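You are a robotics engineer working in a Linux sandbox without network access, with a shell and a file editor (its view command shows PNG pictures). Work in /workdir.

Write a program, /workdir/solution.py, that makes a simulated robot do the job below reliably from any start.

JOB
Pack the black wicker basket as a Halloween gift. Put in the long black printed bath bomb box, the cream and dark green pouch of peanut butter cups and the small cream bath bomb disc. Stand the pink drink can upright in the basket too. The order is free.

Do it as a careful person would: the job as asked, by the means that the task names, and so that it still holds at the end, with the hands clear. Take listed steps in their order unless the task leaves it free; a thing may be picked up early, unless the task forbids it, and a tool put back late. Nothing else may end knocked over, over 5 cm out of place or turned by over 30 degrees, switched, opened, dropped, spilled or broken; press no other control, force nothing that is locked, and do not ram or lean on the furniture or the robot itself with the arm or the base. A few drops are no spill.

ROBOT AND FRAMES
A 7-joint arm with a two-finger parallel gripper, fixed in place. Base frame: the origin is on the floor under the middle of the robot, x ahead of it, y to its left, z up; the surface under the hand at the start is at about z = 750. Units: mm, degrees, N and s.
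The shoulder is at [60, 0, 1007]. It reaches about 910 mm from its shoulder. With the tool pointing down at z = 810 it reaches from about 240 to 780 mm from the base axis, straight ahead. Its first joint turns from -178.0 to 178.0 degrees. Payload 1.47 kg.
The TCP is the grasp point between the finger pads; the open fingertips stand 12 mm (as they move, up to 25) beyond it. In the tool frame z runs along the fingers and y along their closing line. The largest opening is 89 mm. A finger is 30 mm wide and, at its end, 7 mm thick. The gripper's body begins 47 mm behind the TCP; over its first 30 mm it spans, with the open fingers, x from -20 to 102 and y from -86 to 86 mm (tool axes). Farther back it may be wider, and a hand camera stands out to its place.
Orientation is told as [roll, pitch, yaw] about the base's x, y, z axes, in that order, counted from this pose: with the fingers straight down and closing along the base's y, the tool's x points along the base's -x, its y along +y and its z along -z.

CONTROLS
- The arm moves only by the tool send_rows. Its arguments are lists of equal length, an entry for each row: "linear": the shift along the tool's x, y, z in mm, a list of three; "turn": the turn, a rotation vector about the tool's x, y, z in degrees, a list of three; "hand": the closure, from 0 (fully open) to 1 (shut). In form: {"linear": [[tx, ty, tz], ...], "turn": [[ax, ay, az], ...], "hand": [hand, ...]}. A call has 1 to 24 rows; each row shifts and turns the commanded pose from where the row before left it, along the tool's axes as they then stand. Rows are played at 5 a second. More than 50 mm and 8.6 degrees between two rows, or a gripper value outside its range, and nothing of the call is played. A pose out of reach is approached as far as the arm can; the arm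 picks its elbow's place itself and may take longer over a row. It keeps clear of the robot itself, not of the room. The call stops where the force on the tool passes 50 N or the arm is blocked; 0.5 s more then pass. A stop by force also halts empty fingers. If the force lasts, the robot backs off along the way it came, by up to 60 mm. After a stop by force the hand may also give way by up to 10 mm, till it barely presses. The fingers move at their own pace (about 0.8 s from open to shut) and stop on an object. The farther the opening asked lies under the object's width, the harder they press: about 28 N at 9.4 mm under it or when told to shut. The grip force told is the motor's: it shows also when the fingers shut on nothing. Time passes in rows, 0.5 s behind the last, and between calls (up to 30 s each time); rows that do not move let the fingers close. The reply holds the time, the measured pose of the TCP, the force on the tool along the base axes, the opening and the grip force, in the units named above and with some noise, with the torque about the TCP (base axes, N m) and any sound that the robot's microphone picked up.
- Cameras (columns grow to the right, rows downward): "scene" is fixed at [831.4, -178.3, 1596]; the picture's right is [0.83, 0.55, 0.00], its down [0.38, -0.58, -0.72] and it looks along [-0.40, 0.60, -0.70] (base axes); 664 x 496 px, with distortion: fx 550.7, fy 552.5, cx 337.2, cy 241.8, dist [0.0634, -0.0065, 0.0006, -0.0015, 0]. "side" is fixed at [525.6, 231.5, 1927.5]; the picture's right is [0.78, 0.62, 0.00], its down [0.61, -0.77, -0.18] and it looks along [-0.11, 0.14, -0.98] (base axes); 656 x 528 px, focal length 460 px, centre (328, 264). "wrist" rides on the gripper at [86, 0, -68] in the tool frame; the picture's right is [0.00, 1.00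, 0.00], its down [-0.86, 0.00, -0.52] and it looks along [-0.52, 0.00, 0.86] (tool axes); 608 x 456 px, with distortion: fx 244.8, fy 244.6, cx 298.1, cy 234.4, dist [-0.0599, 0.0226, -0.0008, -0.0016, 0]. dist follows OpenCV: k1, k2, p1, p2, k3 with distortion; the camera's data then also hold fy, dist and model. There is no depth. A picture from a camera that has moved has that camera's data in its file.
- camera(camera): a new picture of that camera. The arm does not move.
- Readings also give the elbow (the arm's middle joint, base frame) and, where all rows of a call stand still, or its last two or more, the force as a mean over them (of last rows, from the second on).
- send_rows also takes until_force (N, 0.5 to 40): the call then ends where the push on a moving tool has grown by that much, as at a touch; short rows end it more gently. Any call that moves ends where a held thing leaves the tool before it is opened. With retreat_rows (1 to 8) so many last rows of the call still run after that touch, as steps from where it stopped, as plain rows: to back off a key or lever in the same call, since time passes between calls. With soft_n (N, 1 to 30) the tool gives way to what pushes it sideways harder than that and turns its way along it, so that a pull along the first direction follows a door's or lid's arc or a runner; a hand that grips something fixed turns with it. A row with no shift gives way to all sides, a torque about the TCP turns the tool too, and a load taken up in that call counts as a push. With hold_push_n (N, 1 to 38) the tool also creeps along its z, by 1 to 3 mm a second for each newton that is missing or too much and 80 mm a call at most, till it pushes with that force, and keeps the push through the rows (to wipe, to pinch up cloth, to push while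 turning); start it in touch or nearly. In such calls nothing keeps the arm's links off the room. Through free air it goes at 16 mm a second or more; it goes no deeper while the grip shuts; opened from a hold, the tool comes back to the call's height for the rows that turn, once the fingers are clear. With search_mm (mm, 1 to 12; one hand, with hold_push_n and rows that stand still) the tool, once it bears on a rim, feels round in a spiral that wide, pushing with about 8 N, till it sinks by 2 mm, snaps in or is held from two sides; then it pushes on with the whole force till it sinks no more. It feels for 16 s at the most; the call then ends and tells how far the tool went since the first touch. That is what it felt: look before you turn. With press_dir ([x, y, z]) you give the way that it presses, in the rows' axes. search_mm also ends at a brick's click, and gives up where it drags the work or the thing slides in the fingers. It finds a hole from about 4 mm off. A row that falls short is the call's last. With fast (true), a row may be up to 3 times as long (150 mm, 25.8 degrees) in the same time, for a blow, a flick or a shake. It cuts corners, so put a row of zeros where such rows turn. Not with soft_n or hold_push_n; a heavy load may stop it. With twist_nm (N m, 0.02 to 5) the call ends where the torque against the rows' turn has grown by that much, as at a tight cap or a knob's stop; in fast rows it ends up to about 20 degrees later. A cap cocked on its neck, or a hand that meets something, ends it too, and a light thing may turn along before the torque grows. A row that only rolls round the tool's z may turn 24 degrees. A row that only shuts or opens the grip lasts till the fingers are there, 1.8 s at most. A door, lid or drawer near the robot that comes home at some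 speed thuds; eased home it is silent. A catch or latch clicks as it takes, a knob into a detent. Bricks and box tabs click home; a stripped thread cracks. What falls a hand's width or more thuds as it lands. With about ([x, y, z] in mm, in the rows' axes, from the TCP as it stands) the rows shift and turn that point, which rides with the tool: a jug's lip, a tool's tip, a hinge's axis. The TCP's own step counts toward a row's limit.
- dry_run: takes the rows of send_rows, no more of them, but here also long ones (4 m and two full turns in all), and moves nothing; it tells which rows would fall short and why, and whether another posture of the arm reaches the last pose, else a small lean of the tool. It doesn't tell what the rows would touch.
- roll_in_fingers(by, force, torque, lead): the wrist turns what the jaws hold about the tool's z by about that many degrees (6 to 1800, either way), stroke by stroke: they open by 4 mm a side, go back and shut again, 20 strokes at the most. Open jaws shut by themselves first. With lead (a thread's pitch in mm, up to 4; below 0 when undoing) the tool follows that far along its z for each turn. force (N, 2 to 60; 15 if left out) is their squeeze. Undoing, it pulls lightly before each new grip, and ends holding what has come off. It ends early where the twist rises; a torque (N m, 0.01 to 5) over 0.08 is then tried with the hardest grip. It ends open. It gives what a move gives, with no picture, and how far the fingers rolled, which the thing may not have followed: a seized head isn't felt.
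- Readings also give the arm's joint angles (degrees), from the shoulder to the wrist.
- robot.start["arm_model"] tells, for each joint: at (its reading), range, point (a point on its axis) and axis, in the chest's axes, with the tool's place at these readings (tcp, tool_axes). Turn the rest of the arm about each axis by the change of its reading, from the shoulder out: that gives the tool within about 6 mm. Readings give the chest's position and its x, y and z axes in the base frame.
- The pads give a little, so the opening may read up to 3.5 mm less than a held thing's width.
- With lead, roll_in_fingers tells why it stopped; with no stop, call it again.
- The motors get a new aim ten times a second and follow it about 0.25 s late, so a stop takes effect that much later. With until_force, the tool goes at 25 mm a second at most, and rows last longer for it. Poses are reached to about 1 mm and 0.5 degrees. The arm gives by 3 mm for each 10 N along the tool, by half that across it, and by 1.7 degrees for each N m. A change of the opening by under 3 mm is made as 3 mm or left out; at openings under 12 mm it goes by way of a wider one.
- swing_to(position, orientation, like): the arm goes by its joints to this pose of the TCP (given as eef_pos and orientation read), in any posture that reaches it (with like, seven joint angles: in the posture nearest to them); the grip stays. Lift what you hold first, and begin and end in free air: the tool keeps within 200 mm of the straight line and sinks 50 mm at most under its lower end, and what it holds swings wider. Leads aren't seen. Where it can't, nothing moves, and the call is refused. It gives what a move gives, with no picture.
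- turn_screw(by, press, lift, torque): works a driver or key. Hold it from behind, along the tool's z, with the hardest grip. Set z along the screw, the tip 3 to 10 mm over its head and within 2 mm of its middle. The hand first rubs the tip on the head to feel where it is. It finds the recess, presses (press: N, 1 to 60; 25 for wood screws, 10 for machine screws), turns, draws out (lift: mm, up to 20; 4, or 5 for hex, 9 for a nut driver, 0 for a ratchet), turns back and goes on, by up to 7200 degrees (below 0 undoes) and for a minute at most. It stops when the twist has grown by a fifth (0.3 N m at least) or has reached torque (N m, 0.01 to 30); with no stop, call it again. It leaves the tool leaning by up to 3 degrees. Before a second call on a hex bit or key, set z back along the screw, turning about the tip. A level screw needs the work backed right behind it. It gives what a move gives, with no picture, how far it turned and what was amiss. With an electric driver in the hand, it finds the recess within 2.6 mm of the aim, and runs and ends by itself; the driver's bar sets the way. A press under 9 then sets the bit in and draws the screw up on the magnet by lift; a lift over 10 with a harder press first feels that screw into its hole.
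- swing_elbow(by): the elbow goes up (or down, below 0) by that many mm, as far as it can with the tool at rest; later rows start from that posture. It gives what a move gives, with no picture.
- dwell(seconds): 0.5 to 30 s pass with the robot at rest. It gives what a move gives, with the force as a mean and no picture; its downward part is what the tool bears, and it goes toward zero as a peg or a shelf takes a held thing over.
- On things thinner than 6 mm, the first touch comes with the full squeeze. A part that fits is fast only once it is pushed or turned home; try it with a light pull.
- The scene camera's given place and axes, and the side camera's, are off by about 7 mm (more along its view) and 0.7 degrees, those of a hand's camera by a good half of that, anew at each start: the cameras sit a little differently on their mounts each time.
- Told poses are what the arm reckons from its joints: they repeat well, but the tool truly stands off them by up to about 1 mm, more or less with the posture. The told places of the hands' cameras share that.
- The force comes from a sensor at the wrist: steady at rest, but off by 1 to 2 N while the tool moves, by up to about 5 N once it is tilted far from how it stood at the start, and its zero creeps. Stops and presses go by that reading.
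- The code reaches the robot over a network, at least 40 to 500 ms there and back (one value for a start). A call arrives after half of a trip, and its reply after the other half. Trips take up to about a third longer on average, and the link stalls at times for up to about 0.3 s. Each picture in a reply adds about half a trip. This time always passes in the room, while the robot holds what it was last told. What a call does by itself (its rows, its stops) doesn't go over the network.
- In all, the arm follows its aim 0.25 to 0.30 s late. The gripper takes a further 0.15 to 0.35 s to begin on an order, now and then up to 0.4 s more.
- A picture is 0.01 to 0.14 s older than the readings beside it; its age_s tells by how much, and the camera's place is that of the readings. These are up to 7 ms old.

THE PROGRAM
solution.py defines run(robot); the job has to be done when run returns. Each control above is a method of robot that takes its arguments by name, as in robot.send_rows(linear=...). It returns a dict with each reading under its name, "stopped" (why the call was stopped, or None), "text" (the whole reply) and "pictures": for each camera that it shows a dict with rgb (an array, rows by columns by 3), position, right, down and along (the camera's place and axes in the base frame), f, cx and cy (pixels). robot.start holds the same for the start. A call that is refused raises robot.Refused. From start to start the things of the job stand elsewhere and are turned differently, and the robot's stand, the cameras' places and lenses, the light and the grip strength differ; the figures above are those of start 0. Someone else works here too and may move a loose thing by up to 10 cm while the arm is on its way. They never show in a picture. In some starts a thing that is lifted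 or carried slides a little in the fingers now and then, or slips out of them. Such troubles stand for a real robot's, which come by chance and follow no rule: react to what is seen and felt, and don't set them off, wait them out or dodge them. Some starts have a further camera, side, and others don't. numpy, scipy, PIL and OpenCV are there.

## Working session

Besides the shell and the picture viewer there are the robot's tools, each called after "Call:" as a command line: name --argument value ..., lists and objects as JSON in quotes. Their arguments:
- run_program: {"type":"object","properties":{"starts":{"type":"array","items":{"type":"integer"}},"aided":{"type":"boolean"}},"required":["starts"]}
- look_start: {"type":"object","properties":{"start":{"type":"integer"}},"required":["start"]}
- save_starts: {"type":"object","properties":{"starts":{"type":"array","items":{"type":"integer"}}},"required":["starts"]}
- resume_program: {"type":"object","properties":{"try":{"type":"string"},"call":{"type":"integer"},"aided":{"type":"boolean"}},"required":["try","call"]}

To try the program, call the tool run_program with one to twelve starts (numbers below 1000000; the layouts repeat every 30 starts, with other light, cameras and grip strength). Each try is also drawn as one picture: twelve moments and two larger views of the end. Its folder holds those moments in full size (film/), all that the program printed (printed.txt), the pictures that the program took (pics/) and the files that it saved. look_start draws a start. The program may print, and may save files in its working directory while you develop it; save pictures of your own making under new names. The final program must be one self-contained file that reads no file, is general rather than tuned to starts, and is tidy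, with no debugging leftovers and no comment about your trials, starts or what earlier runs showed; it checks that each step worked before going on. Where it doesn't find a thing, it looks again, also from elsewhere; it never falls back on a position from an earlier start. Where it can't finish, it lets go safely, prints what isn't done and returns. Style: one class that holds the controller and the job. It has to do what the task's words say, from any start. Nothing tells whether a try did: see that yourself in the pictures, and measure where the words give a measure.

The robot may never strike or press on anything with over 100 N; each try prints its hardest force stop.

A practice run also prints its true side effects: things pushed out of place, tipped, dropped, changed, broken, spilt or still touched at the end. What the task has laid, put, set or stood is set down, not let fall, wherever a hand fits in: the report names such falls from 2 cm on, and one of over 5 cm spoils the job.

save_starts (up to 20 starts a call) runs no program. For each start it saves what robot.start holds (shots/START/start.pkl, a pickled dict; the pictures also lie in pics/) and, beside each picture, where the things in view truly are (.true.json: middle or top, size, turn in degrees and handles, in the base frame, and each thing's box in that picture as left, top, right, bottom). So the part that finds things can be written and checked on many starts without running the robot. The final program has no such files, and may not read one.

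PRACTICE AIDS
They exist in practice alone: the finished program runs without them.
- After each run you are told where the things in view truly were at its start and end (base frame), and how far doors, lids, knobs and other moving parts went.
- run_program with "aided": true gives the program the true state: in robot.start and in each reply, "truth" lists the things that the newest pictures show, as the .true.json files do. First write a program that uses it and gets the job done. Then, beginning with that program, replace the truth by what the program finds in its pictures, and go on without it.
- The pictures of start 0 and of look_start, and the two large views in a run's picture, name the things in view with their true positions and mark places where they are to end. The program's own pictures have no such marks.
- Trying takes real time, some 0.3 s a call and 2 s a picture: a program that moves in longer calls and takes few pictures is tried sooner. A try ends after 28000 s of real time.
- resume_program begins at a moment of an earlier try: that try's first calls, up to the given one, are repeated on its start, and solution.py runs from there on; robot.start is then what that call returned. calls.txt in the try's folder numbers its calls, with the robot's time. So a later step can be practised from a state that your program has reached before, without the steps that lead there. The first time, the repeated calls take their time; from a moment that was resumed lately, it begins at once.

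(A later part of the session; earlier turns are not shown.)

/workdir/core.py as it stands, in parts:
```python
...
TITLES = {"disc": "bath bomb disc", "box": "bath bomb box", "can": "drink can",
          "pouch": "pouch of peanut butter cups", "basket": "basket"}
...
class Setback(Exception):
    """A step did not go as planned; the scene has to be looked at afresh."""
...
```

```bash
cd /workdir && sed -n 900,1367p solution.py
```

```text
            if np.isfinite(cost).any():
                shift = shifts[kept[cost.argmin()]]
                found.append(Record(cost=cost.min(), pos=pos + shift, rot=rot,
                                    thing=placed(name, hold.rest, target.pos + shift, target.yaw, inside)))
        return sorted(found, key=lambda place: place.cost)[:4]

    @staticmethod
    def release_opening(hold):
        """The pouch springs back and follows the fingers, so they open fully for it."""
        return FULL_OPENING if hold.name == "pouch" else hold.width + 14

    def way_out(self, pos, rot, hold):
        """Where the gripped thing begins to rise: just off the ground, and drawn out from under the basket's rim."""
        load = self.skins[hold.name] @ hold.rot.T + hold.pos
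        offset = ((pos + rot @ hold.pos - self.basket.pos) @ self.basket.frame)[:2]
        outward = self.basket.frame[:, :2] @ unit(offset - offset.clip([-160, -110], [160, 110]))

        def cost(start):
            room = self.room(swept(load, upward(start, rot, start[2] + HANDLE_HEIGHT)))
            return np.linalg.norm(start - pos) + squeeze(room + 2, 16) if reachable(start, rot) else np.inf

        return min((pos + 6 * UP + length * outward for length in range(0, 61, 15)), key=cost)

    def carry(self, pos, rot, hold, place):
        """The cheapest way up, across and down from a tool pose to a place; None if there is none."""
        load = self.skins[hold.name] @ hold.rot.T + hold.pos
        gap = CARRY_GAPS[hold.name]
        lowest = max(pos[2], place.pos[2] + gap + (RIM_HEIGHT + 8 if place.thing.inside else 20))
        best = Record(cost=np.inf)
        for long_way in (False, True):
            for extra in range(0, 130, 16):
                cost = 0.15 * extra + 20 * long_way
                if cost >= best.cost:
                    break
                up, down = upward(pos, rot, lowest + extra), backward(upward(place.pos, place.rot, lowest + extra))
                over = across((up[0][-1], rot), (down[0][0], place.rot), long_way)
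                whole = joined(up, over, down)
                if not reachable(*whole).all() or np.abs(np.diff(posture(*whole)[0], axis=0)).max() > 40:
                    break
                rising = swept(np.r_[load, load @ hold.lean.T], up)[min(2, len(up[0]) - 1):]
                cost += (squeeze(self.room(rising) + 2, 14) + squeeze(self.room(swept(load, over) - gap * UP), 30)
                         + squeeze(self.room(swept(load, down)), 8))
                if cost < best.cost:
                    cost += squeeze(self.arm_room(whole, hold.width), 8)
                if cost < best.cost:
                    best = Record(cost=cost, up=up, over=over, down=down, place=place)
        return best

    def kept_low(self, carry, hold):
        """The carry's way up and across, rising only where something is in the way: what slips then falls less."""
        load = self.skins[hold.name] @ hold.rot.T + hold.pos
        (up, _), (over, rots), gap = carry.up, carry.over, CARRY_GAPS[hold.name] - LEVEL
        drops = np.zeros(len(over))
        for k in range(len(over)):
            for drop in np.arange(10, (drops[k - 1] if k else over[0, 2] - up[0, 2] - 30) + 1, 10):
                step = over[k:k + 2] - drop * UP, rots[k:k + 2]
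                points = swept(load, step)
                if (points[..., 2].min() < TABLE_Z + 29 or self.room(points - gap * UP) < 30
                        or self.arm_room(step, hold.width) < 30 or not reachable(*step).all()):
                    break
                drops[k] = drop
        below = up[:, 2] < over[0, 2] - drops[0] - 5
        levels = np.c_[np.r_[drops[0], drops[:-1]], np.r_[drops[:-1], 0]].ravel()
        return joined((up[below], carry.up[1][below]),
                      (over.repeat(2, axis=0) - np.outer(levels, UP), rots.repeat(2, axis=0)))

    def plan_carry(self, pos, rot, hold, places, limit=np.inf):
        best, start = None, self.way_out(pos, rot, hold)
        for place in places:
            if place.cost >= limit - 10:
                break
            carry = self.carry(start, rot, hold, place)
            if place.cost + carry.cost < limit:
                best, limit = carry, place.cost + carry.cost
                best.cost = limit
        return best

    def grip_room(self, grip):
        return self.arm_room(self.approach(grip.pos, grip.rot), grip.opening)

    def plan_grip(self, thing, inside):
        """The cheapest grip on the thing with which it can also be carried and set down."""
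        best, places = Record(total=np.inf), {}
        for grip in self.grips(thing):
            if grip.cost >= best.total - 20:
                break
            if inside and thing.name == "can" and grip.hold.rest == "lying":
                continue
            grip.room = self.grip_room(grip)
            cost = grip.cost + squeeze(grip.room, 24)
            if cost >= best.total - 20:
                continue
            kind = (grip.hold.width, *np.round(grip.hold.pos), *np.round(grip.hold.rot[:, 2], 2))
            if kind not in places:
                places[kind] = self.places(grip.hold, inside)
            carry = self.plan_carry(grip.pos, grip.rot, grip.hold, places[kind], best.total - cost)
            if carry:
                best, grip.total, grip.inside, grip.carry = grip, cost + carry.cost, inside, carry
        return best

    def press(self, spot, rot, opening, side, stroke):
        """Pressing on a spot with the fingertips' edge on that side, then a stroke from there; None if out of reach."""
        tips = np.concatenate(finger_parts(opening)) @ rot.T
        heights = tips @ (UP + side)
        pos = spot - tips[heights < heights.min() + 2].mean(axis=0)
        stroke = np.r_[stroke, stroke[-1] - np.outer([10, 20, 30, 40], rot[:, 2])]
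        path = pos + stroke, np.tile(rot, (len(stroke), 1, 1))
        if not reachable(*path).all():
            return None
        path = joined(self.approach(pos, rot), path)
        room = self.arm_room(path, opening) * reachable(*path).all()
        return Record(pos=pos, rot=rot, opening=opening, stroke=stroke, room=room, hold=None)

    def plan_tipping(self, box):
        """The lying box is too wide for the fingers: the best way to press on a long edge and pull it upright."""
        best = Record(total=np.inf)
        for frame in (box.frame, box.frame @ turn("z", 180)):
            stood = placed("box", "standing", box.pos + 65 * frame[:, 1], box.yaw, box.inside)
            room = self.room(self.skins["box"] @ stood.rot.T + stood.pos)
            if room < 1 or not covers(self.table, box.pos + 130 * frame[:, 1]):
                continue
            choices = itertools.product(TIPPING_HANDS, (0, 12, 24), (1, -1), (0, -40, 40))
            for (spin, lean, opening), tilt, way, along in choices:
                rot = frame @ turn("zxy", [way * spin - 90, -lean, way * tilt]) @ HAND_DOWN
                cost = lean + tilt + 0.2 * spin + 0.5 * abs(along)
                move = cost < best.total and self.press(box.pos + frame @ [along, 42, 20], rot, opening, frame[:, 1],
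                                                        TIPPING_STROKE @ frame.T)
                if move:
                    move.total = cost + squeeze(min(move.room, room), 40)
                    best = min(best, move, key=lambda move: move.total)
        return best

    def plan_drag(self, thing):
        """The best way to slide the box or the lying can, by pressing on it, to where the hand has room for it."""
        lies_flat = (thing.name, thing.rest) == ("box", "lying")

        def crowding(shift):
            points = self.skins[thing.name] @ thing.rot.T + thing.pos + shift
            return np.maximum(10.0 - self.room_map.ravel()[self.room_cells(points)], 0).sum()

        def prospect(shift):
            moved = placed(thing.name, thing.rest, thing.pos + shift, thing.yaw)
            if lies_flat:
                return self.plan_tipping(moved).total + (0 if covers(self.table, parts_of(moved)[0]) else np.inf)
            return min([np.inf] + [grip.cost + squeeze(self.grip_room(grip), 40) for grip in self.grips(moved)[:30]])

        goals = []
        for heading in range(0, 360, 20 if lies_flat else 180):    # sideways, it would roll or topple
            for length in range(20, 261, 20):
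                shift = thing.frame @ turn("z", heading) @ [length, 0, 0]
                if crowding(shift) > 1.2 * crowding(0) or not covers(self.table, thing.pos + shift * (1 + 80 / length)):
                    break
                if length % 40 == 0:
                    goals.append((0.3 * length + prospect(shift), shift))
        best, top = Record(total=np.inf), RESTS[thing.name][thing.rest][1] + 2
        for cost, shift in sorted(goals, key=lambda goal: goal[0]):
            stroke = np.linspace(0, 1.15 * shift, int(np.linalg.norm(shift) / 8)) - 5 * UP    # the tips slide a little
            for tilt, yaw, along in itertools.product((0, 15, 30), range(0, 360, 30), (0, -30, 30)):
                rot, own = thing.frame @ turn("yz", [tilt, yaw]) @ HAND_DOWN, cost + tilt + 0.5 * abs(along)
                move = own < best.total and self.press(thing.pos + thing.frame @ [along, 0, top], rot, 24, 0, stroke)
                if move:
                    move.total = own + squeeze(move.room, 24)
                    best = min(best, move, key=lambda move: move.total)
        return best

    def plan(self, thing, pack=True):
        """How to get the thing into the basket or, where that is too hard, into a better pose on the table."""
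        self.map_room(thing.name)
        may_shift = self.shifted[thing.name] < 7
        if (thing.name, thing.rest) == ("box", "lying"):
            moves = [self.plan_tipping(thing)]
        else:
            moves = [self.plan_grip(thing, inside=True)] if pack else []
            if may_shift and (not pack or moves[0].total > 200):
                moves.append(self.plan_grip(thing, inside=False))
        may_drag = not thing.inside and (thing.name == "box" or (thing.name, thing.rest) == ("can", "lying"))
        if may_shift and may_drag and all(move.total == np.inf or move.room < 8 for move in moves):
            moves.append(self.plan_drag(thing))
        for detour in moves[pack:]:
            detour.total += 60
        best = min(moves, key=lambda move: move.total, default=Record(total=np.inf))
        return best if best.total < np.inf else None

    def waiting(self):
        """The things still to be packed, in order. After three vain turns a thing goes last; after five it is left."""
        names = [name for name in SLOTS if not self.packed(name) and self.vain[name] < 5]
        return sorted(names, key=lambda name: self.vain[name] >= 3)

    def choose(self):
        """The next thing to move and its grip.

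        The tall box and pouch keep the hand from setting lower things down beside them, so they wait their turn.
        If one of them hems in the thing whose turn it is, it is moved aside on the table; the can is simply packed.
        """
        name, *later = self.waiting()
        self.vain[name] += 1
        if name not in self.things:
            raise Setback(f"the {TITLES[name]} was not found")
        first = self.things[name]
        grip = self.plan(first)
        if grip is None and first.inside and name in self.fallen:
            self.fallen.remove(name)
            self.left_fallen.add(name)
            raise Setback(f"the {TITLES[name]} fell into the basket and cannot be gripped there")
        others = [thing for thing in self.things.values() if thing.name in later and self.vain[thing.name] < 3]
        for other in sorted(others, key=lambda thing: np.linalg.norm(thing.pos - first.pos)):
            is_can, gap = other.name == "can", np.linalg.norm(other.pos - first.pos)
            if (gap < 260 if grip is None else gap < 170 and grip.room < (16 if is_can else 6)):
                other_grip = self.plan(other, pack=is_can)
                if other_grip:
                    self.vain.update({name: -1, other.name: 1})
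                    return other, other_grip
        if grip is None:
            raise Setback(f"there is no way to grip and carry the {TITLES[name]}")
        return first, grip

    # ------------------------------------------------------------ moving

    def note(self, reply):
        self.reply = reply
        self.pos = np.array(reply["eef_pos"], float)
        self.rot = turn("xyz", reply["orientation"]) @ HAND_DOWN
        self.opening = float(np.clip(reply["opening"], 0, FULL_OPENING))
        return reply

    def follow(self, path, step=40, **guard):
        """Move through the path's poses; returns why the move was stopped, or None."""
        rows, pos, rot = [], self.pos, self.rot
        for goal, goal_rot in zip(*path):
            swing = Rotation.from_matrix(rot.T @ goal_rot).as_rotvec(degrees=True)
            count = int(np.ceil(max(np.linalg.norm(goal - pos) / step, np.linalg.norm(swing) / 8) - 1e-6))
            for k in range(count):
                axes = rot @ Rotation.from_rotvec(swing * k / count, degrees=True).as_matrix()
                rows.append(((axes.T @ (goal - pos) / count).tolist(), (swing / count).tolist()))
            pos, rot = goal, goal_rot
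        for first in range(0, len(rows), 24):
            linear, turns = map(list, zip(*rows[first:first + 24]))
            self.note(self.robot.send_rows(linear=linear, turn=turns, hand=[self.closure] * len(linear), **guard))
            if self.reply["stopped"]:
                return self.reply["stopped"]
        if np.linalg.norm(self.pos - pos) > 8:
            raise Setback("the arm fell short of a pose")
        return None

    def travel(self, path, **options):
        """Follow a path on which nothing should be touched or lost."""
        stop = self.follow(path, **options)
        if stop:
            raise Setback(stop)

    def swing(self, pos, rot):
        """Bring the empty hand to a pose high above the table."""
        if self.pos[2] < TRAVEL_Z - 10:
            self.travel(upward(self.pos, self.rot, TRAVEL_Z))
        angles = Rotation.from_matrix(rot @ HAND_DOWN).as_euler("xyz", degrees=True)
        try:
            self.note(self.robot.swing_to(position=pos.tolist(), orientation=angles.tolist(),
                                          like=posture(pos, rot)[0].tolist()))
        except self.robot.Refused:
            ways = [across((self.pos, self.rot), (pos, rot), long_way) for long_way in (False, True)]
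            self.travel(min(ways, key=lambda way: np.abs(posture(*way)[0][:, 6]).max()))
        if self.reply["stopped"]:
            raise Setback(self.reply["stopped"])

    def open_to(self, opening):
        self.closure = 1 - opening / FULL_OPENING
        for _ in range(3):
            self.note(self.robot.send_rows(linear=[[0, 0, 0]], turn=[[0, 0, 0]], hand=[self.closure]))
            if not self.reply["stopped"]:
                break

    def load(self, seconds=0.6):
        """The downward force on the resting tool."""
        return -self.note(self.robot.dwell(seconds=seconds))["mean force"][2]

    # ------------------------------------------------------------ the job

    def holding(self):
        return self.held is not None and self.opening > 0.2 and abs(self.opening - self.held.width) < 7

    def bare_share(self, view, thing):
        """How much of the thing's outline shows the cloth instead of it."""
        return self.rate([self.evidence(view, thing.name, thing.inside)], thing).bare

    def recheck(self, view, thing):
        """The thing's pose as the view shows it, provided that it is still about where it was."""
        fit = self.refit([view], thing)
        along, sideways, _ = thing.frame.T @ (fit.pos - thing.pos)
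        is_long = thing.name in ("box", "pouch")
        vague_ends = is_long or (thing.name, thing.rest) == ("can", "lying")    # the can's ends mirror the cloth
        if (abs(along) > (35 if vague_ends else 14) or abs(sideways) > 14 or fit.bare > 0.3
                or abs(fit.yaw - thing.yaw) > (12 if is_long else 25)):
            raise Setback(f"the {TITLES[thing.name]} is not where it was")
        trust = 0.5 if thing.name == "disc" else 1    # a gleam on the cloth can pass for a part of the disc
        xy = thing.pos + trust * thing.frame @ [0 if vague_ends else along, sideways, 0]
        return placed(thing.name, thing.rest, xy, thing.yaw + trust * (fit.yaw - thing.yaw), thing.inside)

    def check_in_place(self, thing):
        view = self.look()
        if self.bare_share(view, thing) > 0.12:
            self.recheck(view, thing)

    def draw_near(self, thing, grip):
        """Bring the open hand over the thing and look; returns the thing as seen, and the path to the grip on it."""
        path = self.approach(grip.pos, grip.rot)
        self.swing(path[0][0], grip.rot)
        self.open_to(grip.opening)
        self.travel(part_of(path, 0, -4))
        seen = self.recheck(self.look(), thing)
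        spin = seen.frame @ thing.frame.T
        return seen, self.approach(seen.pos + spin @ (grip.pos - thing.pos), spin @ grip.rot)

    def press_and_pull(self, thing, move):
        """Come down on the thing till the fingertips touch it, and make the planned stroke."""
        thing, path = self.draw_near(thing, move)
        pos, rot = path[0][-1], path[1][-1]
        self.travel(joined(part_of(path, -5, -1), ([pos + 8 * UP], [rot])), until_force=5)
        self.check_in_place(thing)
        self.vain[thing.name] = 0
        if self.follow(([pos - 8 * UP], [rot]), step=1, until_force=5):
            self.follow((self.pos + move.stroke, [rot] * len(move.stroke)))

    def pick_up(self, thing, grip):
        """Come down on the thing, looking on the way, and close the fingers on it."""
        seen, path = self.draw_near(thing, grip)
        try:
            self.travel(part_of(path, -5, -2), until_force=5)
            self.check_in_place(seen)
            self.travel(part_of(path, -2, None), until_force=5)
            if self.bare_share(self.look(), seen) > (0.55 if thing.name == "disc" else 0.35):    # shade tans the disc
                raise Setback(f"the {TITLES[thing.name]} is not between the fingers")
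            self.check_unmoved([self.basket] + [t for t in self.things.values() if not t.inside and t is not thing])
            self.held = grip.hold
            self.handled[thing.name] += 1
            del self.things[thing.name]
            self.confirmed.discard(thing.name)
            self.open_to(0)
            if not self.holding():
                self.open_to(grip.opening)
                self.held = None
                raise Setback(f"the fingers did not close on the {TITLES[thing.name]}")
        except Setback:
            self.follow(([path[0][-5]], [path[1][-5]]), step=15)
            raise
        self.vain[thing.name] = 0

    def put_down(self, inside, planned=None):
        """Carry the held thing into the basket or to a free spot on the table, and let go of it there."""
        hold, title = self.held, TITLES[self.held.name]
        carry = self.plan_carry(self.pos, self.rot, hold, self.places(hold, inside)) or planned
        if carry is None:
            raise Setback(f"there is no way to set the {title} down")
        path = self.kept_low(carry, hold)
        self.travel(part_of(path, 0, 2), step=13)
        self.travel(part_of(path, 2, None), step=28)
        if not self.holding():
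            raise Setback(f"the {title} has left the fingers")
        if inside:
            self.check_unmoved([self.basket])
        laden = self.load()
        self.lower(carry)
        self.things[hold.name], self.last_seen[hold.name] = carry.place.thing, carry.place.thing.pos
        self.fallen.discard(hold.name)
        self.left_fallen.discard(hold.name)
        self.let_go(laden)

    def let_go(self, laden):
        """Open and rise. If the pouch's seal clings to a pad, its weight stays: it is set down and pinched again."""
        hold, pos, rot = self.held, self.pos, self.rot
        self.held = None
        for attempt in range(24):
            if attempt > 1:
                self.open_to(0)
            self.open_to(self.release_opening(hold))
            for rise in (18, 36, 54) if hold.name == "pouch" else (50,):
                self.travel(upward(self.pos, rot, pos[2] + rise), step=13)
                if hold.name == "pouch" and all(self.load(wait) > max(laden - 1.3, 0.9) for wait in (0.6, 2, 0.6)):
                    break
            else:
                return
            dip = 20 if attempt % 6 == 5 else 0
            self.follow(([pos - dip * UP], [rot]), step=5, until_force=6)
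        self.snagged = True
        raise Setback("the pouch stands, but its seal is caught on a finger")

    def lower(self, carry):
        """Lower the held thing till it rests. A touch that comes early counts only if it comes again."""
        place, touch = carry.place, np.inf
        high = carry.down[0][:, 2] > place.pos[2] + 50
        stop = self.follow((carry.down[0][high], carry.down[1][high]), until_force=5)
        for _ in range(6):
            if stop and "left the tool" in stop:
                raise Setback(stop)
            below = carry.down[0][:, 2] < self.pos[2] - 5
            stop = self.follow(joined((carry.down[0][below], carry.down[1][below]),
                                      ([place.pos - 10 * UP], [place.rot])), step=3, until_force=3)
            if self.pos[2] < place.pos[2] + 4 or abs(self.pos[2] - touch) < 2.5:
                break
            touch = self.pos[2]
        if self.pos[2] > place.pos[2] + 52 or not self.holding():
            raise Setback(f"the {TITLES[self.held.name]} did not come to rest where it should")

    def recover(self):
        """After a setback: stand what is still in the hand on the table, and open the hand."""
        if self.held:
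            self.note(self.robot.dwell(seconds=1))
            self.last_seen[self.held.name] = self.pos
            if not self.holding():
                self.fallen.add(self.held.name)
            else:
                try:
                    self.put_down(inside=False)
                except (Setback, self.robot.Refused):
                    if self.snagged:
                        raise
                    if self.holding():
                        self.follow(([self.pos * [1, 1, 0] + TABLE_Z * UP], [self.rot]), until_force=4)
                        self.open_to(self.release_opening(self.held))
            self.held = None
        if self.pos[2] < TRAVEL_Z - 10:
            self.follow(upward(self.pos, self.rot, TRAVEL_Z), step=20)
        self.open_to(FULL_OPENING)

    def pack_next(self):
        """Pack one thing and check the basket, or bring the thing into a better pose on the table."""
        thing, grip = self.choose()
        self.map_room(thing.name)
        if grip.hold is None:
            self.press_and_pull(thing, grip)
        else:
            self.pick_up(thing, grip)
            self.put_down(grip.inside, grip.carry)
        if grip.hold is None or not grip.inside:
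            self.shifted[thing.name] += 1
            raise Setback(f"the {TITLES[thing.name]} had to be moved on the table first")
        known = list(self.things)
        self.inspect()
        for name in known:
            if name not in self.things:
                raise Setback(f"the {TITLES[name]} is not seen where it was put")

    def pack(self):
        """Do the job; after each setback, look afresh from other viewpoints."""
        self.map_table([self.make_view(camera, self.robot.start) for camera in self.robot.start["pictures"]])
        for attempt in range(20):
            try:
                self.survey((0, 8, -8)[attempt % 3])
                while self.waiting():
                    self.pack_next()
            except (Setback, self.robot.Refused) as setback:
                print(f"Setback: {setback}.")
                if not self.snagged:
                    with contextlib.suppress(Setback, self.robot.Refused):
                        self.recover()
            if self.snagged or not self.waiting():
                break
        self.report()

    def report(self):
        faults = [f"the {TITLES[name]} is not packed" for name in SLOTS if not self.packed(name)]
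        faults += [f"the {TITLES[name]} fell and was not set down by hand" for name in self.left_fallen]
        if self.snagged:
            faults.append("the hand cannot be taken clear without dropping the pouch")
        print("Not done: " + "; ".join(faults) + "." if faults else "The basket is packed.")


def run(robot):
    BasketPacker(robot).pack()
```

```bash
cd /workdir && ls *.py | tr '\n' ' '; echo; ls shots | wc -l; ls runs/079_start462/film; grep -l "left the tool" runs/0[5-7]*/printed.txt | wc -l; for f in $(grep -l "left the tool" runs/0[5-7]*/printed.txt); do echo "$f: $(grep -c 'left the tool' $f) $(tail -1 $f | cut -c1-100)"; done; ls runs/079_start462/pics | tail -40 | tr '\n' ' '
```

```text
calib.py colstat.py core.py core_hoist.py core_v0.py core_v1.py core_v10.py core_v11.py core_v12.py core_v13.py core_v2.py core_v3.py core_v4.py core_v5.py core_v6.py core_v7.py core_v8.py core_v9.py drop.py e1.py e2.py e3.py e_s1.py e_s2.py e_s3.py e_s4.py e_s5.py exp_base.py exp_box.py exp_flat.py exp_lie.py exp_pouch.py exp_snag.py exp_snag_base.py final_v11.py final_v12.py final_v7.py fitshape.py geo.py hullshape.py lib.py mont.py off.py pic.py sets.py slips.py slips2.py slips3.py slips4.py solution.py st.py summ.py t_10.py t_426.py t_428.py t_446.py t_c1.py t_c2.py t_c3.py t_c4.py t_c5.py t_c6.py t_can.py t_can2.py t_close.py t_col.py t_exp.py t_face.py t_find.py t_l1.py t_lie.py t_light.py t_mc.py t_mc2.py t_mc3.py t_ov.py t_perc.py t_plan.py t_plan2.py t_pouch.py t_raise.py t_raise2.py t_rec.py t_s1.py t_tip.py t_tip2.py t_top.py t_u1.py t_w2.py t_wall.py tail.py un.py wall.py wall2.py 
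140
00_0s.png
01_37s.png
02_63s.png
03_97s.png
04_130s.png
05_171s.png
06_210s.png
07_290s.png
08_345s.png
09_448s.png
10_503s.png
11_555s.png
30
runs/050_start205/printed.txt: 1 The basket is packed.
runs/056_start341/printed.txt: 1 The basket is packed.
runs/056_start343/printed.txt: 1 The basket is packed.
runs/056_start351/printed.txt: 1 The basket is packed.
runs/056_start357/printed.txt: 5 The basket is packed.
runs/057_start237/printed.txt: 1 
runs/057_start249/printed.txt: 1 
runs/058_start407/printed.txt: 1 The basket is packed.
runs/058_start409/printed.txt: 1 Not done: the bath bomb disc is not packed.
runs/058_start411/printed.txt: 1 The basket is packed.
runs/066_start409/printed.txt: 1 The basket is packed.
runs/068_start418/printed.txt: 2 The basket is packed.
runs/068_start419/printed.txt: 1 Not done: the bath bomb disc is not packed.
runs/068_start420/printed.txt: 1 The basket is packed.
runs/068_start422/printed.txt: 1 The basket is packed.
runs/072_start426/printed.txt: 1 Not done: the pouch of peanut butter cups is not packed.
runs/072_start427/printed.txt: 1 The basket is packed.
runs/072_start428/printed.txt: 1 Not done: the bath bomb disc is not packed; the bath bomb box is not packed; the drink can is not pa
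runs/074_start3/printed.txt: 1 Not done: the bath bomb disc is not packed; the bath bomb box is not p
runs/075_start444/printed.txt: 1 The basket is packed.
runs/076_start428/printed.txt: 1 Not done: the bath bomb disc is not packed; the bath bomb box is not packed; the drink can
runs/077_start446/printed.txt: 1 Not done: the drink can is not packed.
runs/077_start454/printed.txt: 2 The basket is packed.
runs/077_start456/printed.txt: 1 The basket is packed.
runs/077_start457/printed.txt: 1 The basket is packed.
runs/078_start446/printed.txt: 2 Not done: the pouch of peanut butter cups is not packed.
runs/079_start458/printed.txt: 1 The basket is packed.
runs/079_start462/printed.txt: 1 Not done: the bath bomb disc fell and was not set down by hand.
runs/079_start466/printed.txt: 4 The basket is packed.
runs/079_start468/printed.txt: 1 The basket is packed.
230_wrist.json 230_wrist.png 232_wrist.json 232_wrist.png 233_scene.json 233_scene.png 237_scene.json 237_scene.png 252_wrist.json 252_wrist.png 254_wrist.json 254_wrist.png 257_wrist.json 257_wrist.png 258_scene.json 258_scene.png 260_wrist.json 260_wrist.png 262_wrist.json 262_wrist.png 264_wrist.json 264_wrist.png 265_scene.json 265_scene.png 267_wrist.json 267_wrist.png 269_wrist.json 269_wrist.png 271_wrist.json 271_wrist.png 273_wrist.json 273_wrist.png 275_wrist.json 275_wrist.png 277_wrist.json 277_wrist.png 280_wrist.json 280_wrist.png 282_wrist.json 282_wrist.png 
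```

```bash
cd /workdir && python3 - <<'E'
from PIL import Image, ImageDraw
import glob
d='runs/079_start462/pics/'
names=['032_wrist','037_wrist','038_scene','049_scene','048_wrist','051_wrist']
M=Image.new('RGB',(664*3,496*2))
for i,n in enumerate(names):
    im=Image.open(d+n+'.png').convert('RGB'); ImageDraw.Draw(im).text((5,5),n,fill=(255,0,0)); M.paste(im,((i%3)*664,(i//3)*496))
M.save('m462.png')
E
```

```text
(no output)
```

View /workdir/m462.png

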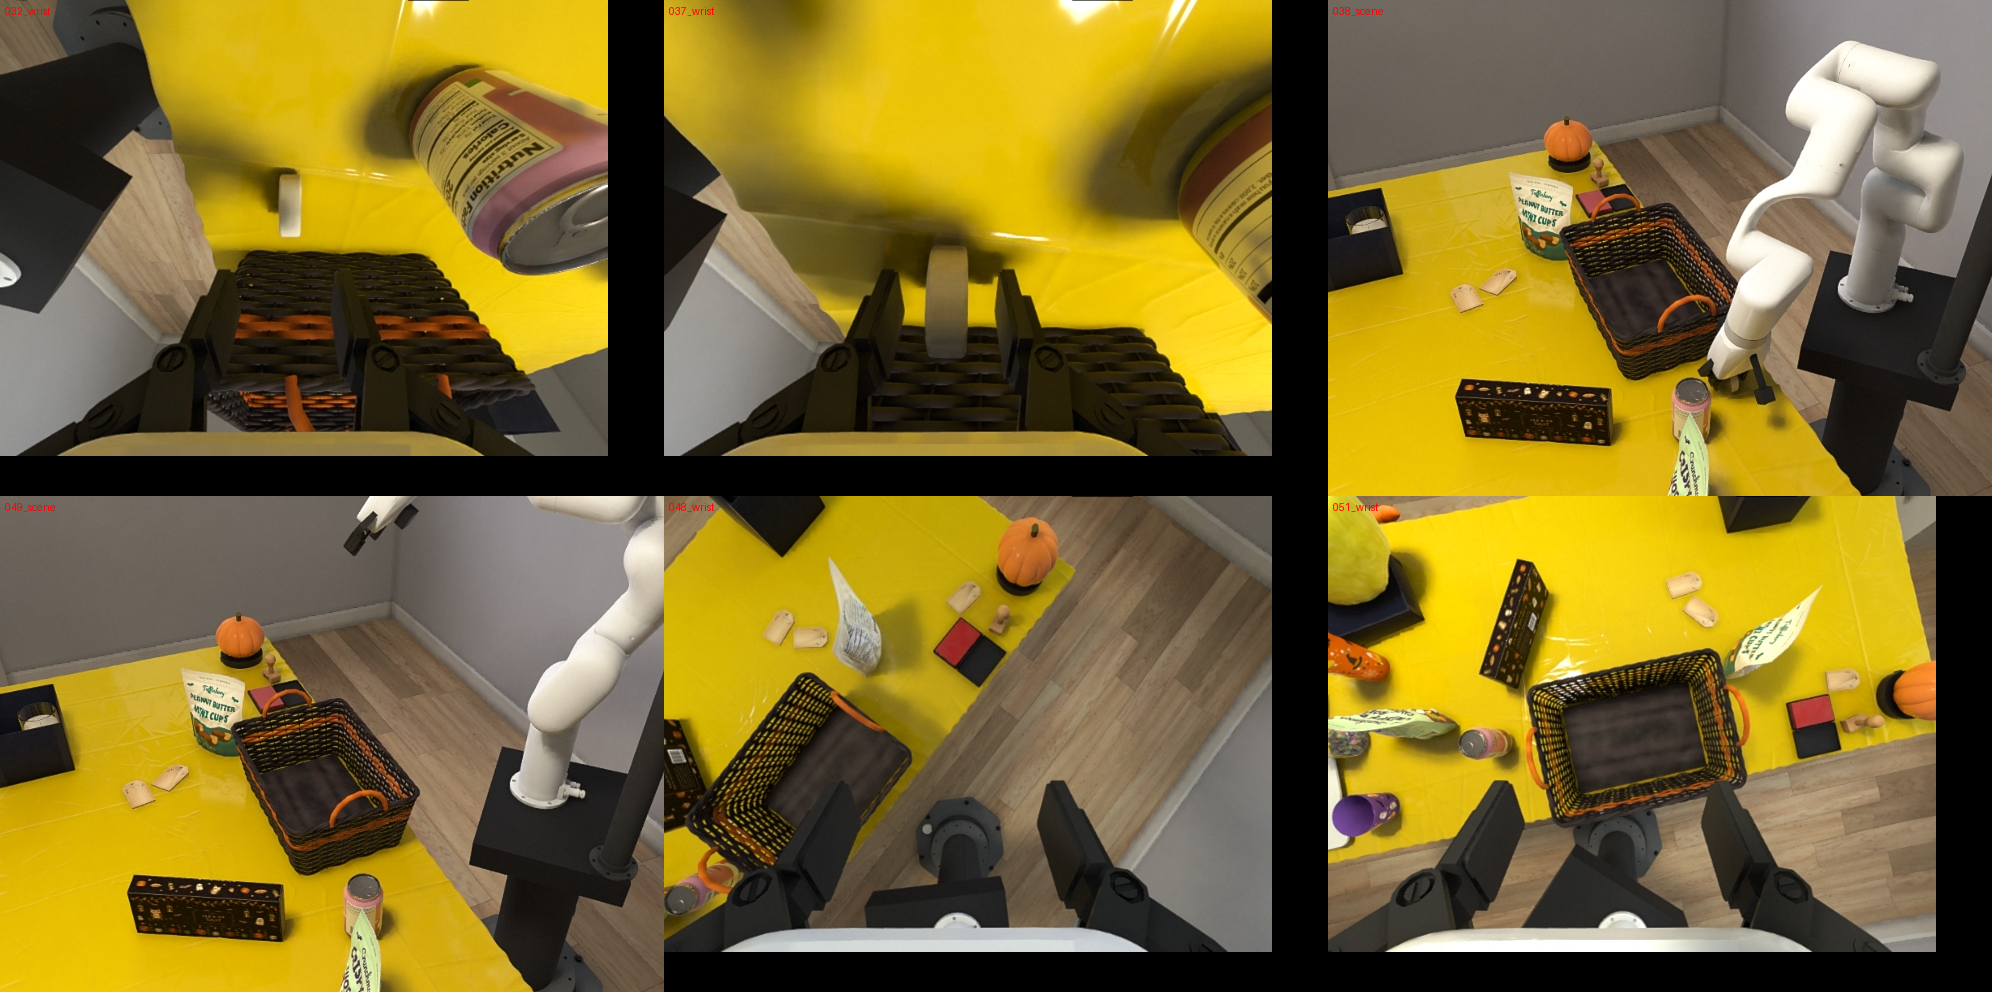

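```bash
cd /workdir && cat slips4.py | head -60; echo ------; cat t_plan2.py | head -70; echo -----; cat tail.py | head -80; echo ----; cat lib.py | head -60; cat off.py | head -60
```

```text
import glob,re,collections,numpy as np
R=collections.defaultdict(list)
for f in sorted(glob.glob('runs/*/log.txt')):
    if int(f[5:8])<40: continue
    cur=s0=None
    for l in open(f):
        m=re.search(r'PLAN (?:uv \[[^]]*\] )?(disc|can|box|pouch) (\w)\w+ .* w (\d+)',l)
        if m: cur=m.groups(); s0=None
        m=re.search(r'slide \[([^]]*)\]',l)
        if m and 'open_to 0' in l and s0 is None: s0=np.array(m[1].split(),float)
        if m and '] lower' in l and s0 is not None: R[cur].append(round(np.linalg.norm(np.array(m[1].split(),float)-s0)))
for c,v in sorted(R.items(),key=str): print(c,len(v),sorted(v)[-14:])
------
from off import *
import os
def scene(d):
    f='cache/'+os.path.basename(d)+'.pkl'; b,M=load(d); T=M[9]['truth']
    P=lambda n:placed(n,'standing',T[NAMES[n]]['centre'],T[NAMES[n]]['yaw'])
    b.set_basket(P('basket'))
    for n in SLOTS: b.things[n]=P(n); b.last_seen[n]=b.things[n].pos
    if not os.path.exists(f):
        b.mount=M[-1]['mount']; V=[view(b,m) for m in M[:10]]; b.map_table(V); b.map_clutter(V); pickle.dump((b.table,b.clutter),open(f,'wb'))
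    b.table,b.clutter=pickle.load(open(f,'rb')); return b
if __name__=='__main__':
  for d in sys.argv[1:]:
    b=scene(d); out=d[14:]
    for _ in SLOTS:
        t0=time.time()
        try: t,g=b.choose(); n=t.name
        except Setback as e: out+=' | '+str(e); break
        b.map_room(n); p=b.kept_low(g.carry,g.hold); z=np.round(p[0][:,2]-p[0][0,2]); dd=np.linalg.norm(np.diff(p[0][:,:2],axis=0),axis=1)
        out+=' | %s c%.0f r%.0f t%d l%d '%(n,g.total,g.room,g.tilt,g.lean)+','.join('%d:%d'%(h,dd[z[1:]==h].sum()) for h in np.unique(z) if dd[z[1:]==h].sum()>10)+' %.0fs'%(time.time()-t0)
        b.things[n]=g.carry.place.thing
    print(out,flush=True)
-----


# ================= development logging (not part of the final program)
import pickle, time, traceback
np.set_printoptions(precision=1, suppress=True, linewidth=220)
TRUE = dict(disc='bath bomb disc', can='drink can', box='black bath bomb box', pouch='pouch of peanut butter cups', basket='boo basket')
RESUMED = ['can']
class Spy:
    def __init__(s, r):
        s.r = r; s.Refused = r.Refused; s.start = r.start; s.th = {}; s.f = open('log.txt', 'w'); s.n = 0; s.t = 0; s.p = None; s.see(r.start); s.views = []
    def log(s, *a): print('[%d %.0fs]' % (s.n, s.t), *a, file=s.f, flush=True)
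    def see(s, r):
        s.t = r.get('t', s.t); s.p = r.get('eef_pos', s.p)
        for t in r.get('truth', []):
            o = s.th.get(t['name'])
            if o and 'centre' in t and not any(w in t['name'] for w in ('tag', 'flap', 'wrapped', 'candy', 'spider', 'socks')) and t['name'] != getattr(s, 'busy', None) and np.linalg.norm(np.subtract(o['centre'], t['centre'])) > 5:
                s.log('MOVED', t['name'], o['centre'], o.get('yaw'), '->', t['centre'], t.get('yaw'), t.get('tilt'), 'tcp', s.p)
            s.th[t['name']] = t
    def __getattr__(s, k):
        if k == 'busy': raise AttributeError
        def f(**kw):
            s.n += 1
            r = getattr(s.r, k)(**kw); s.see(r)
            if r.get('stopped'): s.log('STOP', k, r['stopped'].replace('the force on the tool changed by as much as was asked', 'FORCE').split(';')[0][10:], r.get('eef_pos'), r.get('force'), 'open', r.get('opening'))
            if 'heard' in r.get('text', ''): s.log('SOUND', r['text'][r['text'].index('heard') - 20:][:80].replace(chr(10), ' '))
            return r
        return f
class Dev(BasketPacker):
    def err(s, f):
        t = s.robot.th.get(TRUE[f.name]); o = '%s %s%s %s y%.0f q%.2f-%.2f bare%.2f px%d' % (f.name, f.rest[0], ' in' if f.inside else '', np.round(f.pos[:2]), f.yaw, f.fill, f.spill, f.bare, f.pixels)
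        if f.name == 'can': o += ' pink%.2f' % f.pink
        if f.name == 'pouch': o += ' green%.2f' % f.green
        if t: o += ' ERR %s yaw %s tilt %s z %s' % ((f.pos[:2] - t['centre'][:2]) @ f.frame[:2, :2], None if 'yaw' not in t else round(wrap(f.yaw - t['yaw'], 180)), t.get('tilt'), t['centre'][2])
        return o
    def look(s):
        v = super().look(); s.robot.views.append(dict(n=s.robot.n, pos=s.pos, rot=s.rot, opening=s.opening, held=s.held, mount=s.mount, things=dict(s.things), basket=s.basket, truth=dict(s.robot.th), reply={k: v for k, v in s.reply.items() if k not in ('pictures', 'truth')}))
        return v
    def search(s, views, name, inside):
        F = super().search(views, name, inside); s.cands = getattr(s, 'cands', []) + F; return F
    def find(s, name, *views):
        s.cands = []; e = s.last_seen.get(name); f = super().find(name, *views); C = sorted(s.cands, key=lambda c: -s.belief(c, e))
        if not C: s.robot.log('NOTFOUND', name); return f
        b = C[0]
        o = [c for c in C if c.rest != b.rest or np.linalg.norm(c.pos - b.pos) > 60 or (name, b.rest) == ('pouch', 'lying') and abs(wrap(c.yaw - b.yaw)) > 90][:1]
        s.robot.log('find' if f else 'NOTFOUND', s.err(b), 'belief %.2f' % s.belief(b, e), *['next %.2f %s %s' % (s.belief(c, e), c.rest, c.pos[:2]) for c in o]); return f
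    def rate(s, clues, thing):
        f = super().rate(clues, thing)
        if traceback.extract_stack()[-2].name == 'bare_share': s.robot.log('last', s.err(f))
        return f
    def refine(s, clues, thing, steps=(8, 4, 2, 1)):
        f = super().refine(clues, thing, steps)
        if steps[0] != 8: s.robot.log('refit', len(clues), s.err(f), 'shift %.0f turn %.0f' % (np.linalg.norm(f.pos - thing.pos), f.yaw - thing.yaw))
        return f
    def choose(s):
        t0 = time.time(); s.robot.busy = None; t, g = super().choose()
        if g.hold is None: s.robot.log('PLAN press', t.name, g.stroke[-1], g.room, 'cost %.0f' % g.total, np.round(g.rot[:, 2], 1), '%.0fs' % (time.time() - t0)); s.robot.busy = TRUE[t.name]; return t, g
        s.robot.log('PLAN', t.name, t.rest, 'in' if g.inside else 'TABLE', g.hold.rest[0], 'z', np.round(100 * t.frame.T @ g.rot[:, 2])[:2], 'w', g.hold.width, 'room', g.room, 'cost %.0f %.0f' % (g.cost, g.total), 'j', np.round(posture(g.pos, g.rot)[0]), '%.0fs' % (time.time() - t0))
        return t, g
    def state(s):
        o = 'tcp %s open %.1f f %s' % (s.pos, s.opening, s.reply['force'])
        t = s.robot.th.get(getattr(s.robot, 'busy', None))
        if t: o += ' | at %s tilt %s' % (t['centre'], t.get('tilt'))
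        if t and s.held: o += ' slide %s' % (s.rot.T @ (t['centre'] - s.pos) - s.held.pos)
        return o
    def lower(s, carry):
        s.robot.log('lower', s.state()); super().lower(carry)
    def inspect(s):
        if getattr(s, 'aimed', None) == 'pouch': s.robot.log('after', s.state(), s.reply['force'])
        return super().inspect()
    def kept_low(s, carry, hold):
        p = super().kept_low(carry, hold); z = np.round(p[0][:, 2] - p[0][0, 2]); d = np.linalg.norm(np.diff(p[0][:, :2], axis=0), axis=1)
        s.robot.log('LOW', *['%d:%d' % (h, d[z[1:] == h].sum()) for h in np.unique(z) if d[z[1:] == h].sum() > 10]); return p
    def check_unmoved(s, things):
        v = s.look_at_scene(); s.look_at_scene = lambda: v; V = [v] + s.scene_views
        C = [cv2.morphologyEx(np.uint8(x.cloth > 0.5), cv2.MORPH_OPEN, round_kernel(2)) for x in V]
        s.robot.log('unmoved', *['%s %s' % (t.name, ' '.join('%.3f' % (c[m].sum() / (m.sum() + 1)) for c in C)) for t in things for m in [s.mask(v, parts_of(t))]])
        try: super().check_unmoved(things)
        finally: del s.look_at_scene
    def open_to(s, opening):
        if opening == 0 and getattr(s, 'aimed', None): s.robot.busy = TRUE[s.aimed]; s.robot.log('before', s.state())
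----
import json, glob, pickle, numpy as np, cv2
from scipy.spatial.transform import Rotation as Ro
np.set_printoptions(precision=2,suppress=True,linewidth=200)
def loadpic(png):
    d=json.load(open(png[:-4]+'.json'))
    d={k:(np.array(v) if isinstance(v,list) else v) for k,v in d.items()}
    d['rgb']=cv2.imread(png)[:,:,::-1].copy()
    return d
def proj(p,X):
    X=np.asarray(X,float).reshape(-1,3)-p['position']
    z=X@p['along']; x=X@p['right']/z; y=X@p['down']/z
    k1,k2,p1,p2,k3=p.get('dist',np.zeros(5))
    r2=x*x+y*y; g=1+k1*r2+k2*r2*r2
    return np.c_[p['f']*(x*g+2*p1*x*y+p2*(r2+2*x*x))+p['cx'],p.get('fy',p['f'])*(y*g+p1*(r2+2*y*y)+2*p2*x*y)+p['cy']]
def ray(p,u,v):
    K=np.array([[p['f'],0,p['cx']],[0,p.get('fy',p['f']),p['cy']],[0,0,1]])
    x,y=cv2.undistortPoints(np.array([[[u,v]]],float),K,np.array(p.get('dist',np.zeros(5)),float))[0,0]
    d=p['right']*x+p['down']*y+p['along']; return d/np.linalg.norm(d)
def truth(i):
    th={}
    for f in glob.glob(f'/workdir/shots/{i%30}/pics/*.true.json'):
        for t in json.load(open(f))['things']: th[t['name']]=t
    return th
def views(d,cal=True):
    x=pickle.load(open('/workdir/calib.pkl','rb')).get(d,np.zeros(6)) if cal else np.zeros(6)
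    out=[]
    for f in sorted(glob.glob(d+'/pics/*wrist.png')):
        p=loadpic(f); A=np.c_[p['right'],p['down'],p['along']]
        p['position']=p['position']+A@x[:3]; A=A@Ro.from_rotvec(x[3:],degrees=True).as_matrix()
        p['right'],p['down'],p['along']=A.T; p['file']=f; out.append(p)
    return out
def Rz(a): return Ro.from_euler('z',a,degrees=True).as_matrix()
NAMES=dict(disc='bath bomb disc',can='drink can',box='black bath bomb box',pouch='pouch of peanut butter cups',basket='boo basket')
def tpose(i,n):
    t=truth(i)[NAMES[n]]; return np.array([*t['centre'][:2],750.]),Rz(t['yaw'])
def startno(d): return int(d.split('start')[1].split('/')[0].split('_')[0])
import sys,time,importlib
from lib import *
import core
from core import *
from mont import mont
TRUE=NAMES
class Fake: pass
def load(d):
    M=pickle.load(open(d+'/views.pkl','rb')); F=sorted(glob.glob(d+'/pics/*wrist.png'))[-len(M):]
    assert len(M)==len(F),(d,len(M),len(F))
    for m,f in zip(M,F): m['file']=f
    r=Fake(); r.start=M[0]['reply']; return BasketPacker(r),M
def view(b,m,mount='run'):
    b.note(m['reply']); b.held=m['held']; p=loadpic(m['file']); b.robot.camera=lambda camera:{'pictures':{'wrist':p}}
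    if not isinstance(mount,str): b.mount=mount
    return b.look()
def true(m,n):
    t=m['truth'][NAMES[n]]; return t
```

```bash
cd /workdir && for f in $(grep -l "left the tool" runs/0[4-7]*/printed.txt); do echo "== $f"; grep -n -B4 -A8 "left the tool" $f | cut -c1-200 | grep -i "disc\|left the tool" | head -8; done 2>/dev/null | head -190; nproc
```

```text
== runs/043_start1/printed.txt
1:Setback: stopped in row 6: the held thing left the tool; the commanded pose is now the mea
== runs/043_start20/printed.txt
2:Setback: stopped in row 5: the held thing left the tool; the commanded pose is now the mea
== runs/049_start202/printed.txt
1:Setback: stopped in row 4: the held thing left the tool; the commanded pose is now the measured one.
== runs/049_start205/printed.txt
1:Setback: stopped in row 18: the held thing left the tool; the commanded pose is now the measured one.
2-Setback: there is no way to set the bath bomb disc down.
3-Setback: there is no way to set the bath bomb disc down.
== runs/049_start206/printed.txt
1:Setback: stopped in row 10: the held thing left the tool; the commanded pose is now the measured one.
2:Setback: stopped in row 6: the held thing left the tool; the commanded pose is now the measured one.
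== runs/049_start210/printed.txt
1:Setback: stopped in row 24: the held thing left the tool; the commanded pose is now the measured one.
2-Setback: the bath bomb disc had to be moved on the table first.
== runs/050_start205/printed.txt
1:Setback: stopped in row 7: the held thing left the tool; the commanded pose is now the mea
== runs/056_start341/printed.txt
1:Setback: stopped in row 9: the held thing left the tool; the commanded pose is now the mea
2-Setback: the bath bomb disc is not where it was.
== runs/056_start343/printed.txt
1:Setback: stopped in row 9: the held thing left the tool; the commanded pose is now the mea
== runs/056_start351/printed.txt
1:Setback: stopped in row 4: the held thing left the tool; the commanded pose is now the mea
== runs/056_start357/printed.txt
1:Setback: stopped in row 7: the held thing left the tool; the commanded pose is now the mea
3:Setback: stopped in row 12: the held thing left the tool; the commanded pose is now the me
4:Setback: stopped in row 15: the held thing left the tool; the commanded pose is now the me
5:Setback: stopped in row 4: the held thing left the tool; the commanded pose is now the mea
8:Setback: stopped in row 5: the held thing left the tool; the commanded pose is now the mea
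== runs/057_start237/printed.txt
6:<run_path>.Setback: stopped in row 7: the held thing left the tool; the commanded pose is now the measured one
== runs/057_start249/printed.txt
6:<run_path>.Setback: stopped in row 10: the held thing left the tool; the commanded pose is now the measured one
== runs/058_start407/printed.txt
2:Setback: stopped in row 13: the held thing left the tool; the commanded pose is now the measured one.
== runs/058_start409/printed.txt
1:Setback: stopped in row 5: the held thing left the tool; the commanded pose is now the measured one.
2-Setback: there is no way to grip and carry the bath bomb disc.
3-Setback: there is no way to grip and carry the bath bomb disc.
4-Setback: there is no way to grip and carry the bath bomb disc.
5-Setback: there is no way to grip and carry the bath bomb disc.
6-Setback: there is no way to grip and carry the bath bomb disc.
7-Setback: there is no way to grip and carry the bath bomb disc.
8-Setback: there is no way to grip and carry the bath bomb disc.
== runs/058_start411/printed.txt
1:Setback: stopped in row 10: the held thing left the tool; the commanded pose is now the measured one.
== runs/066_start409/printed.txt
1:Setback: stopped in row 5: the held thing left the tool; the commanded pose is now the mea
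== runs/068_start418/printed.txt
1:Setback: stopped in row 12: the held thing left the tool; the commanded pose is now the me
2:Setback: stopped in row 6: the held thing left the tool; the commanded pose is now the mea
== runs/068_start419/printed.txt
1:Setback: stopped in row 20: the held thing left the tool; the commanded pose is now the me
2-Setback: the bath bomb disc was not found.
3-Setback: the bath bomb disc was not found.
4-Setback: the bath bomb disc is not where it was.
5-Setback: the bath bomb disc was not found.
6-Setback: the bath bomb disc was not found.
8-Setback: not found: bath bomb disc.
9-Setback: not found: bath bomb disc.
== runs/068_start420/printed.txt
1:Setback: stopped in row 7: the held thing left the tool; the commanded pose is now the mea
2-Setback: the bath bomb disc is not between the fingers.
== runs/068_start422/printed.txt
1:Setback: stopped in row 8: the held thing left the tool; the commanded pose is now the mea
== runs/072_start426/printed.txt
1:Setback: stopped in row 20: the held thing left the tool; the commanded pose is now the measured one.
== runs/072_start427/printed.txt
1:Setback: stopped in row 24: the held thing left the tool; the commanded pose is now the measured one.
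== runs/072_start428/printed.txt
1:Setback: stopped in row 10: the held thing left the tool; the commanded pose is now the measured one.
2-Setback: the bath bomb disc was not found.
3-Setback: the bath bomb disc is not where it was.
4-Setback: the bath bomb disc was not found.
5-Setback: the bath bomb disc was not found.
6-Not done: the bath bomb disc is not packed; the bath bomb box is not packed; the drink can is not packed; the pouch of peanut butter cups is not packed.
== runs/074_start3/printed.txt
1:Setback: stopped in row 14: the held thing left the tool; the commande
== runs/075_start444/printed.txt
1:Setback: stopped in row 9: the held thing left the tool; the commanded pose is now the measured one.
== runs/076_start428/printed.txt
1:Setback: stopped in row 9: the held thing left the tool; the commanded pose is now the mea
2-Setback: the bath bomb disc was not found.
3-Setback: the bath bomb disc was not found.
4-Setback: the bath bomb disc was not found.
5-Setback: the bath bomb disc was not found.
6-Setback: the bath bomb disc was not found.
7-Not done: the bath bomb disc is not packed; the bath bomb box is not packed; the drink can
== runs/077_start446/printed.txt
1:Setback: stopped in row 5: the held thing left the tool; the commanded pose is now the measured one.
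== runs/077_start454/printed.txt
1:Setback: stopped in row 6: the held thing left the tool; the commanded pose is now the measured one.
2:Setback: stopped in row 17: the held thing left the tool; the commanded pose is now the measured one.
== runs/077_start456/printed.txt
1:Setback: stopped in row 9: the held thing left the tool; the commanded pose is now the measured one.
== runs/077_start457/printed.txt
1:Setback: stopped in row 7: the held thing left the tool; the commanded pose is now the measured one.
== runs/078_start446/printed.txt
2:Setback: stopped in row 9: the held thing left the tool; the commanded pose is now the mea
4:Setback: stopped in row 23: the held thing left the tool; the commanded pose is now the me
== runs/079_start458/printed.txt
1:Setback: stopped in row 11: the held thing left the tool; the commanded pose is now the measured one.
== runs/079_start462/printed.txt
1:Setback: stopped in row 14: the held thing left the tool; the commanded pose is now the measured one.
2-Setback: the bath bomb disc was not found.
3-Setback: the bath bomb disc was not found.
4-Setback: the bath bomb disc was not found.
5-Setback: the bath bomb disc was not found.
6-Setback: the bath bomb disc fell into the basket and cannot be gripped there.
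7-Not done: the bath bomb disc fell and was not set down by hand.
== runs/079_start466/printed.txt
1:Setback: stopped in row 9: the held thing left the tool; the commanded pose is now the measured one.
2:Setback: stopped in row 17: the held thing left the tool; the commanded pose is now the measured one.
3:Setback: stopped in row 7: the held thing left the tool; the commanded pose is now the measured one.
4:Setback: stopped in row 24: the held thing left the tool; the commanded pose is now the measured one.
== runs/079_start468/printed.txt
1-Setback: the bath bomb disc is not where it was.
2:Setback: stopped in row 6: the held thing left the tool; the commanded pose is now the measured one.
2
```

```bash
cd /workdir && python3 - <<'E'
s=open('core.py').read()
a='raise Setback(f"the {TITLES[name]} fell into the basket and cannot be gripped there")'
b='raise Setback(f"the {TITLES[name]} may have fallen into the basket, but cannot be gripped there")'
c='faults += [f"the {TITLES[name]} fell and was not set down by hand" for name in self.left_fallen]'
d='faults += [f"the {TITLES[name]} fell and could not be picked up again" for name in self.left_fallen]'
assert s.count(a)==1 and s.count(c)==1
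open('core.py','w').write(s.replace(a,b).replace(c,d))
E
cp core.py core_v14.py; cp core.py solution.py; diff core_v13.py solution.py; awk 'length>120' solution.py | wc -l; python3 -c "import solution; print('ok')"
```

```text
1103c1103
<             raise Setback(f"the {TITLES[name]} fell into the basket and cannot be gripped there")
---
>             raise Setback(f"the {TITLES[name]} may have fallen into the basket, but cannot be gripped there")
1360c1360
<         faults += [f"the {TITLES[name]} fell and was not set down by hand" for name in self.left_fallen]
---
>         faults += [f"the {TITLES[name]} fell and could not be picked up again" for name in self.left_fallen]
0
ok
```

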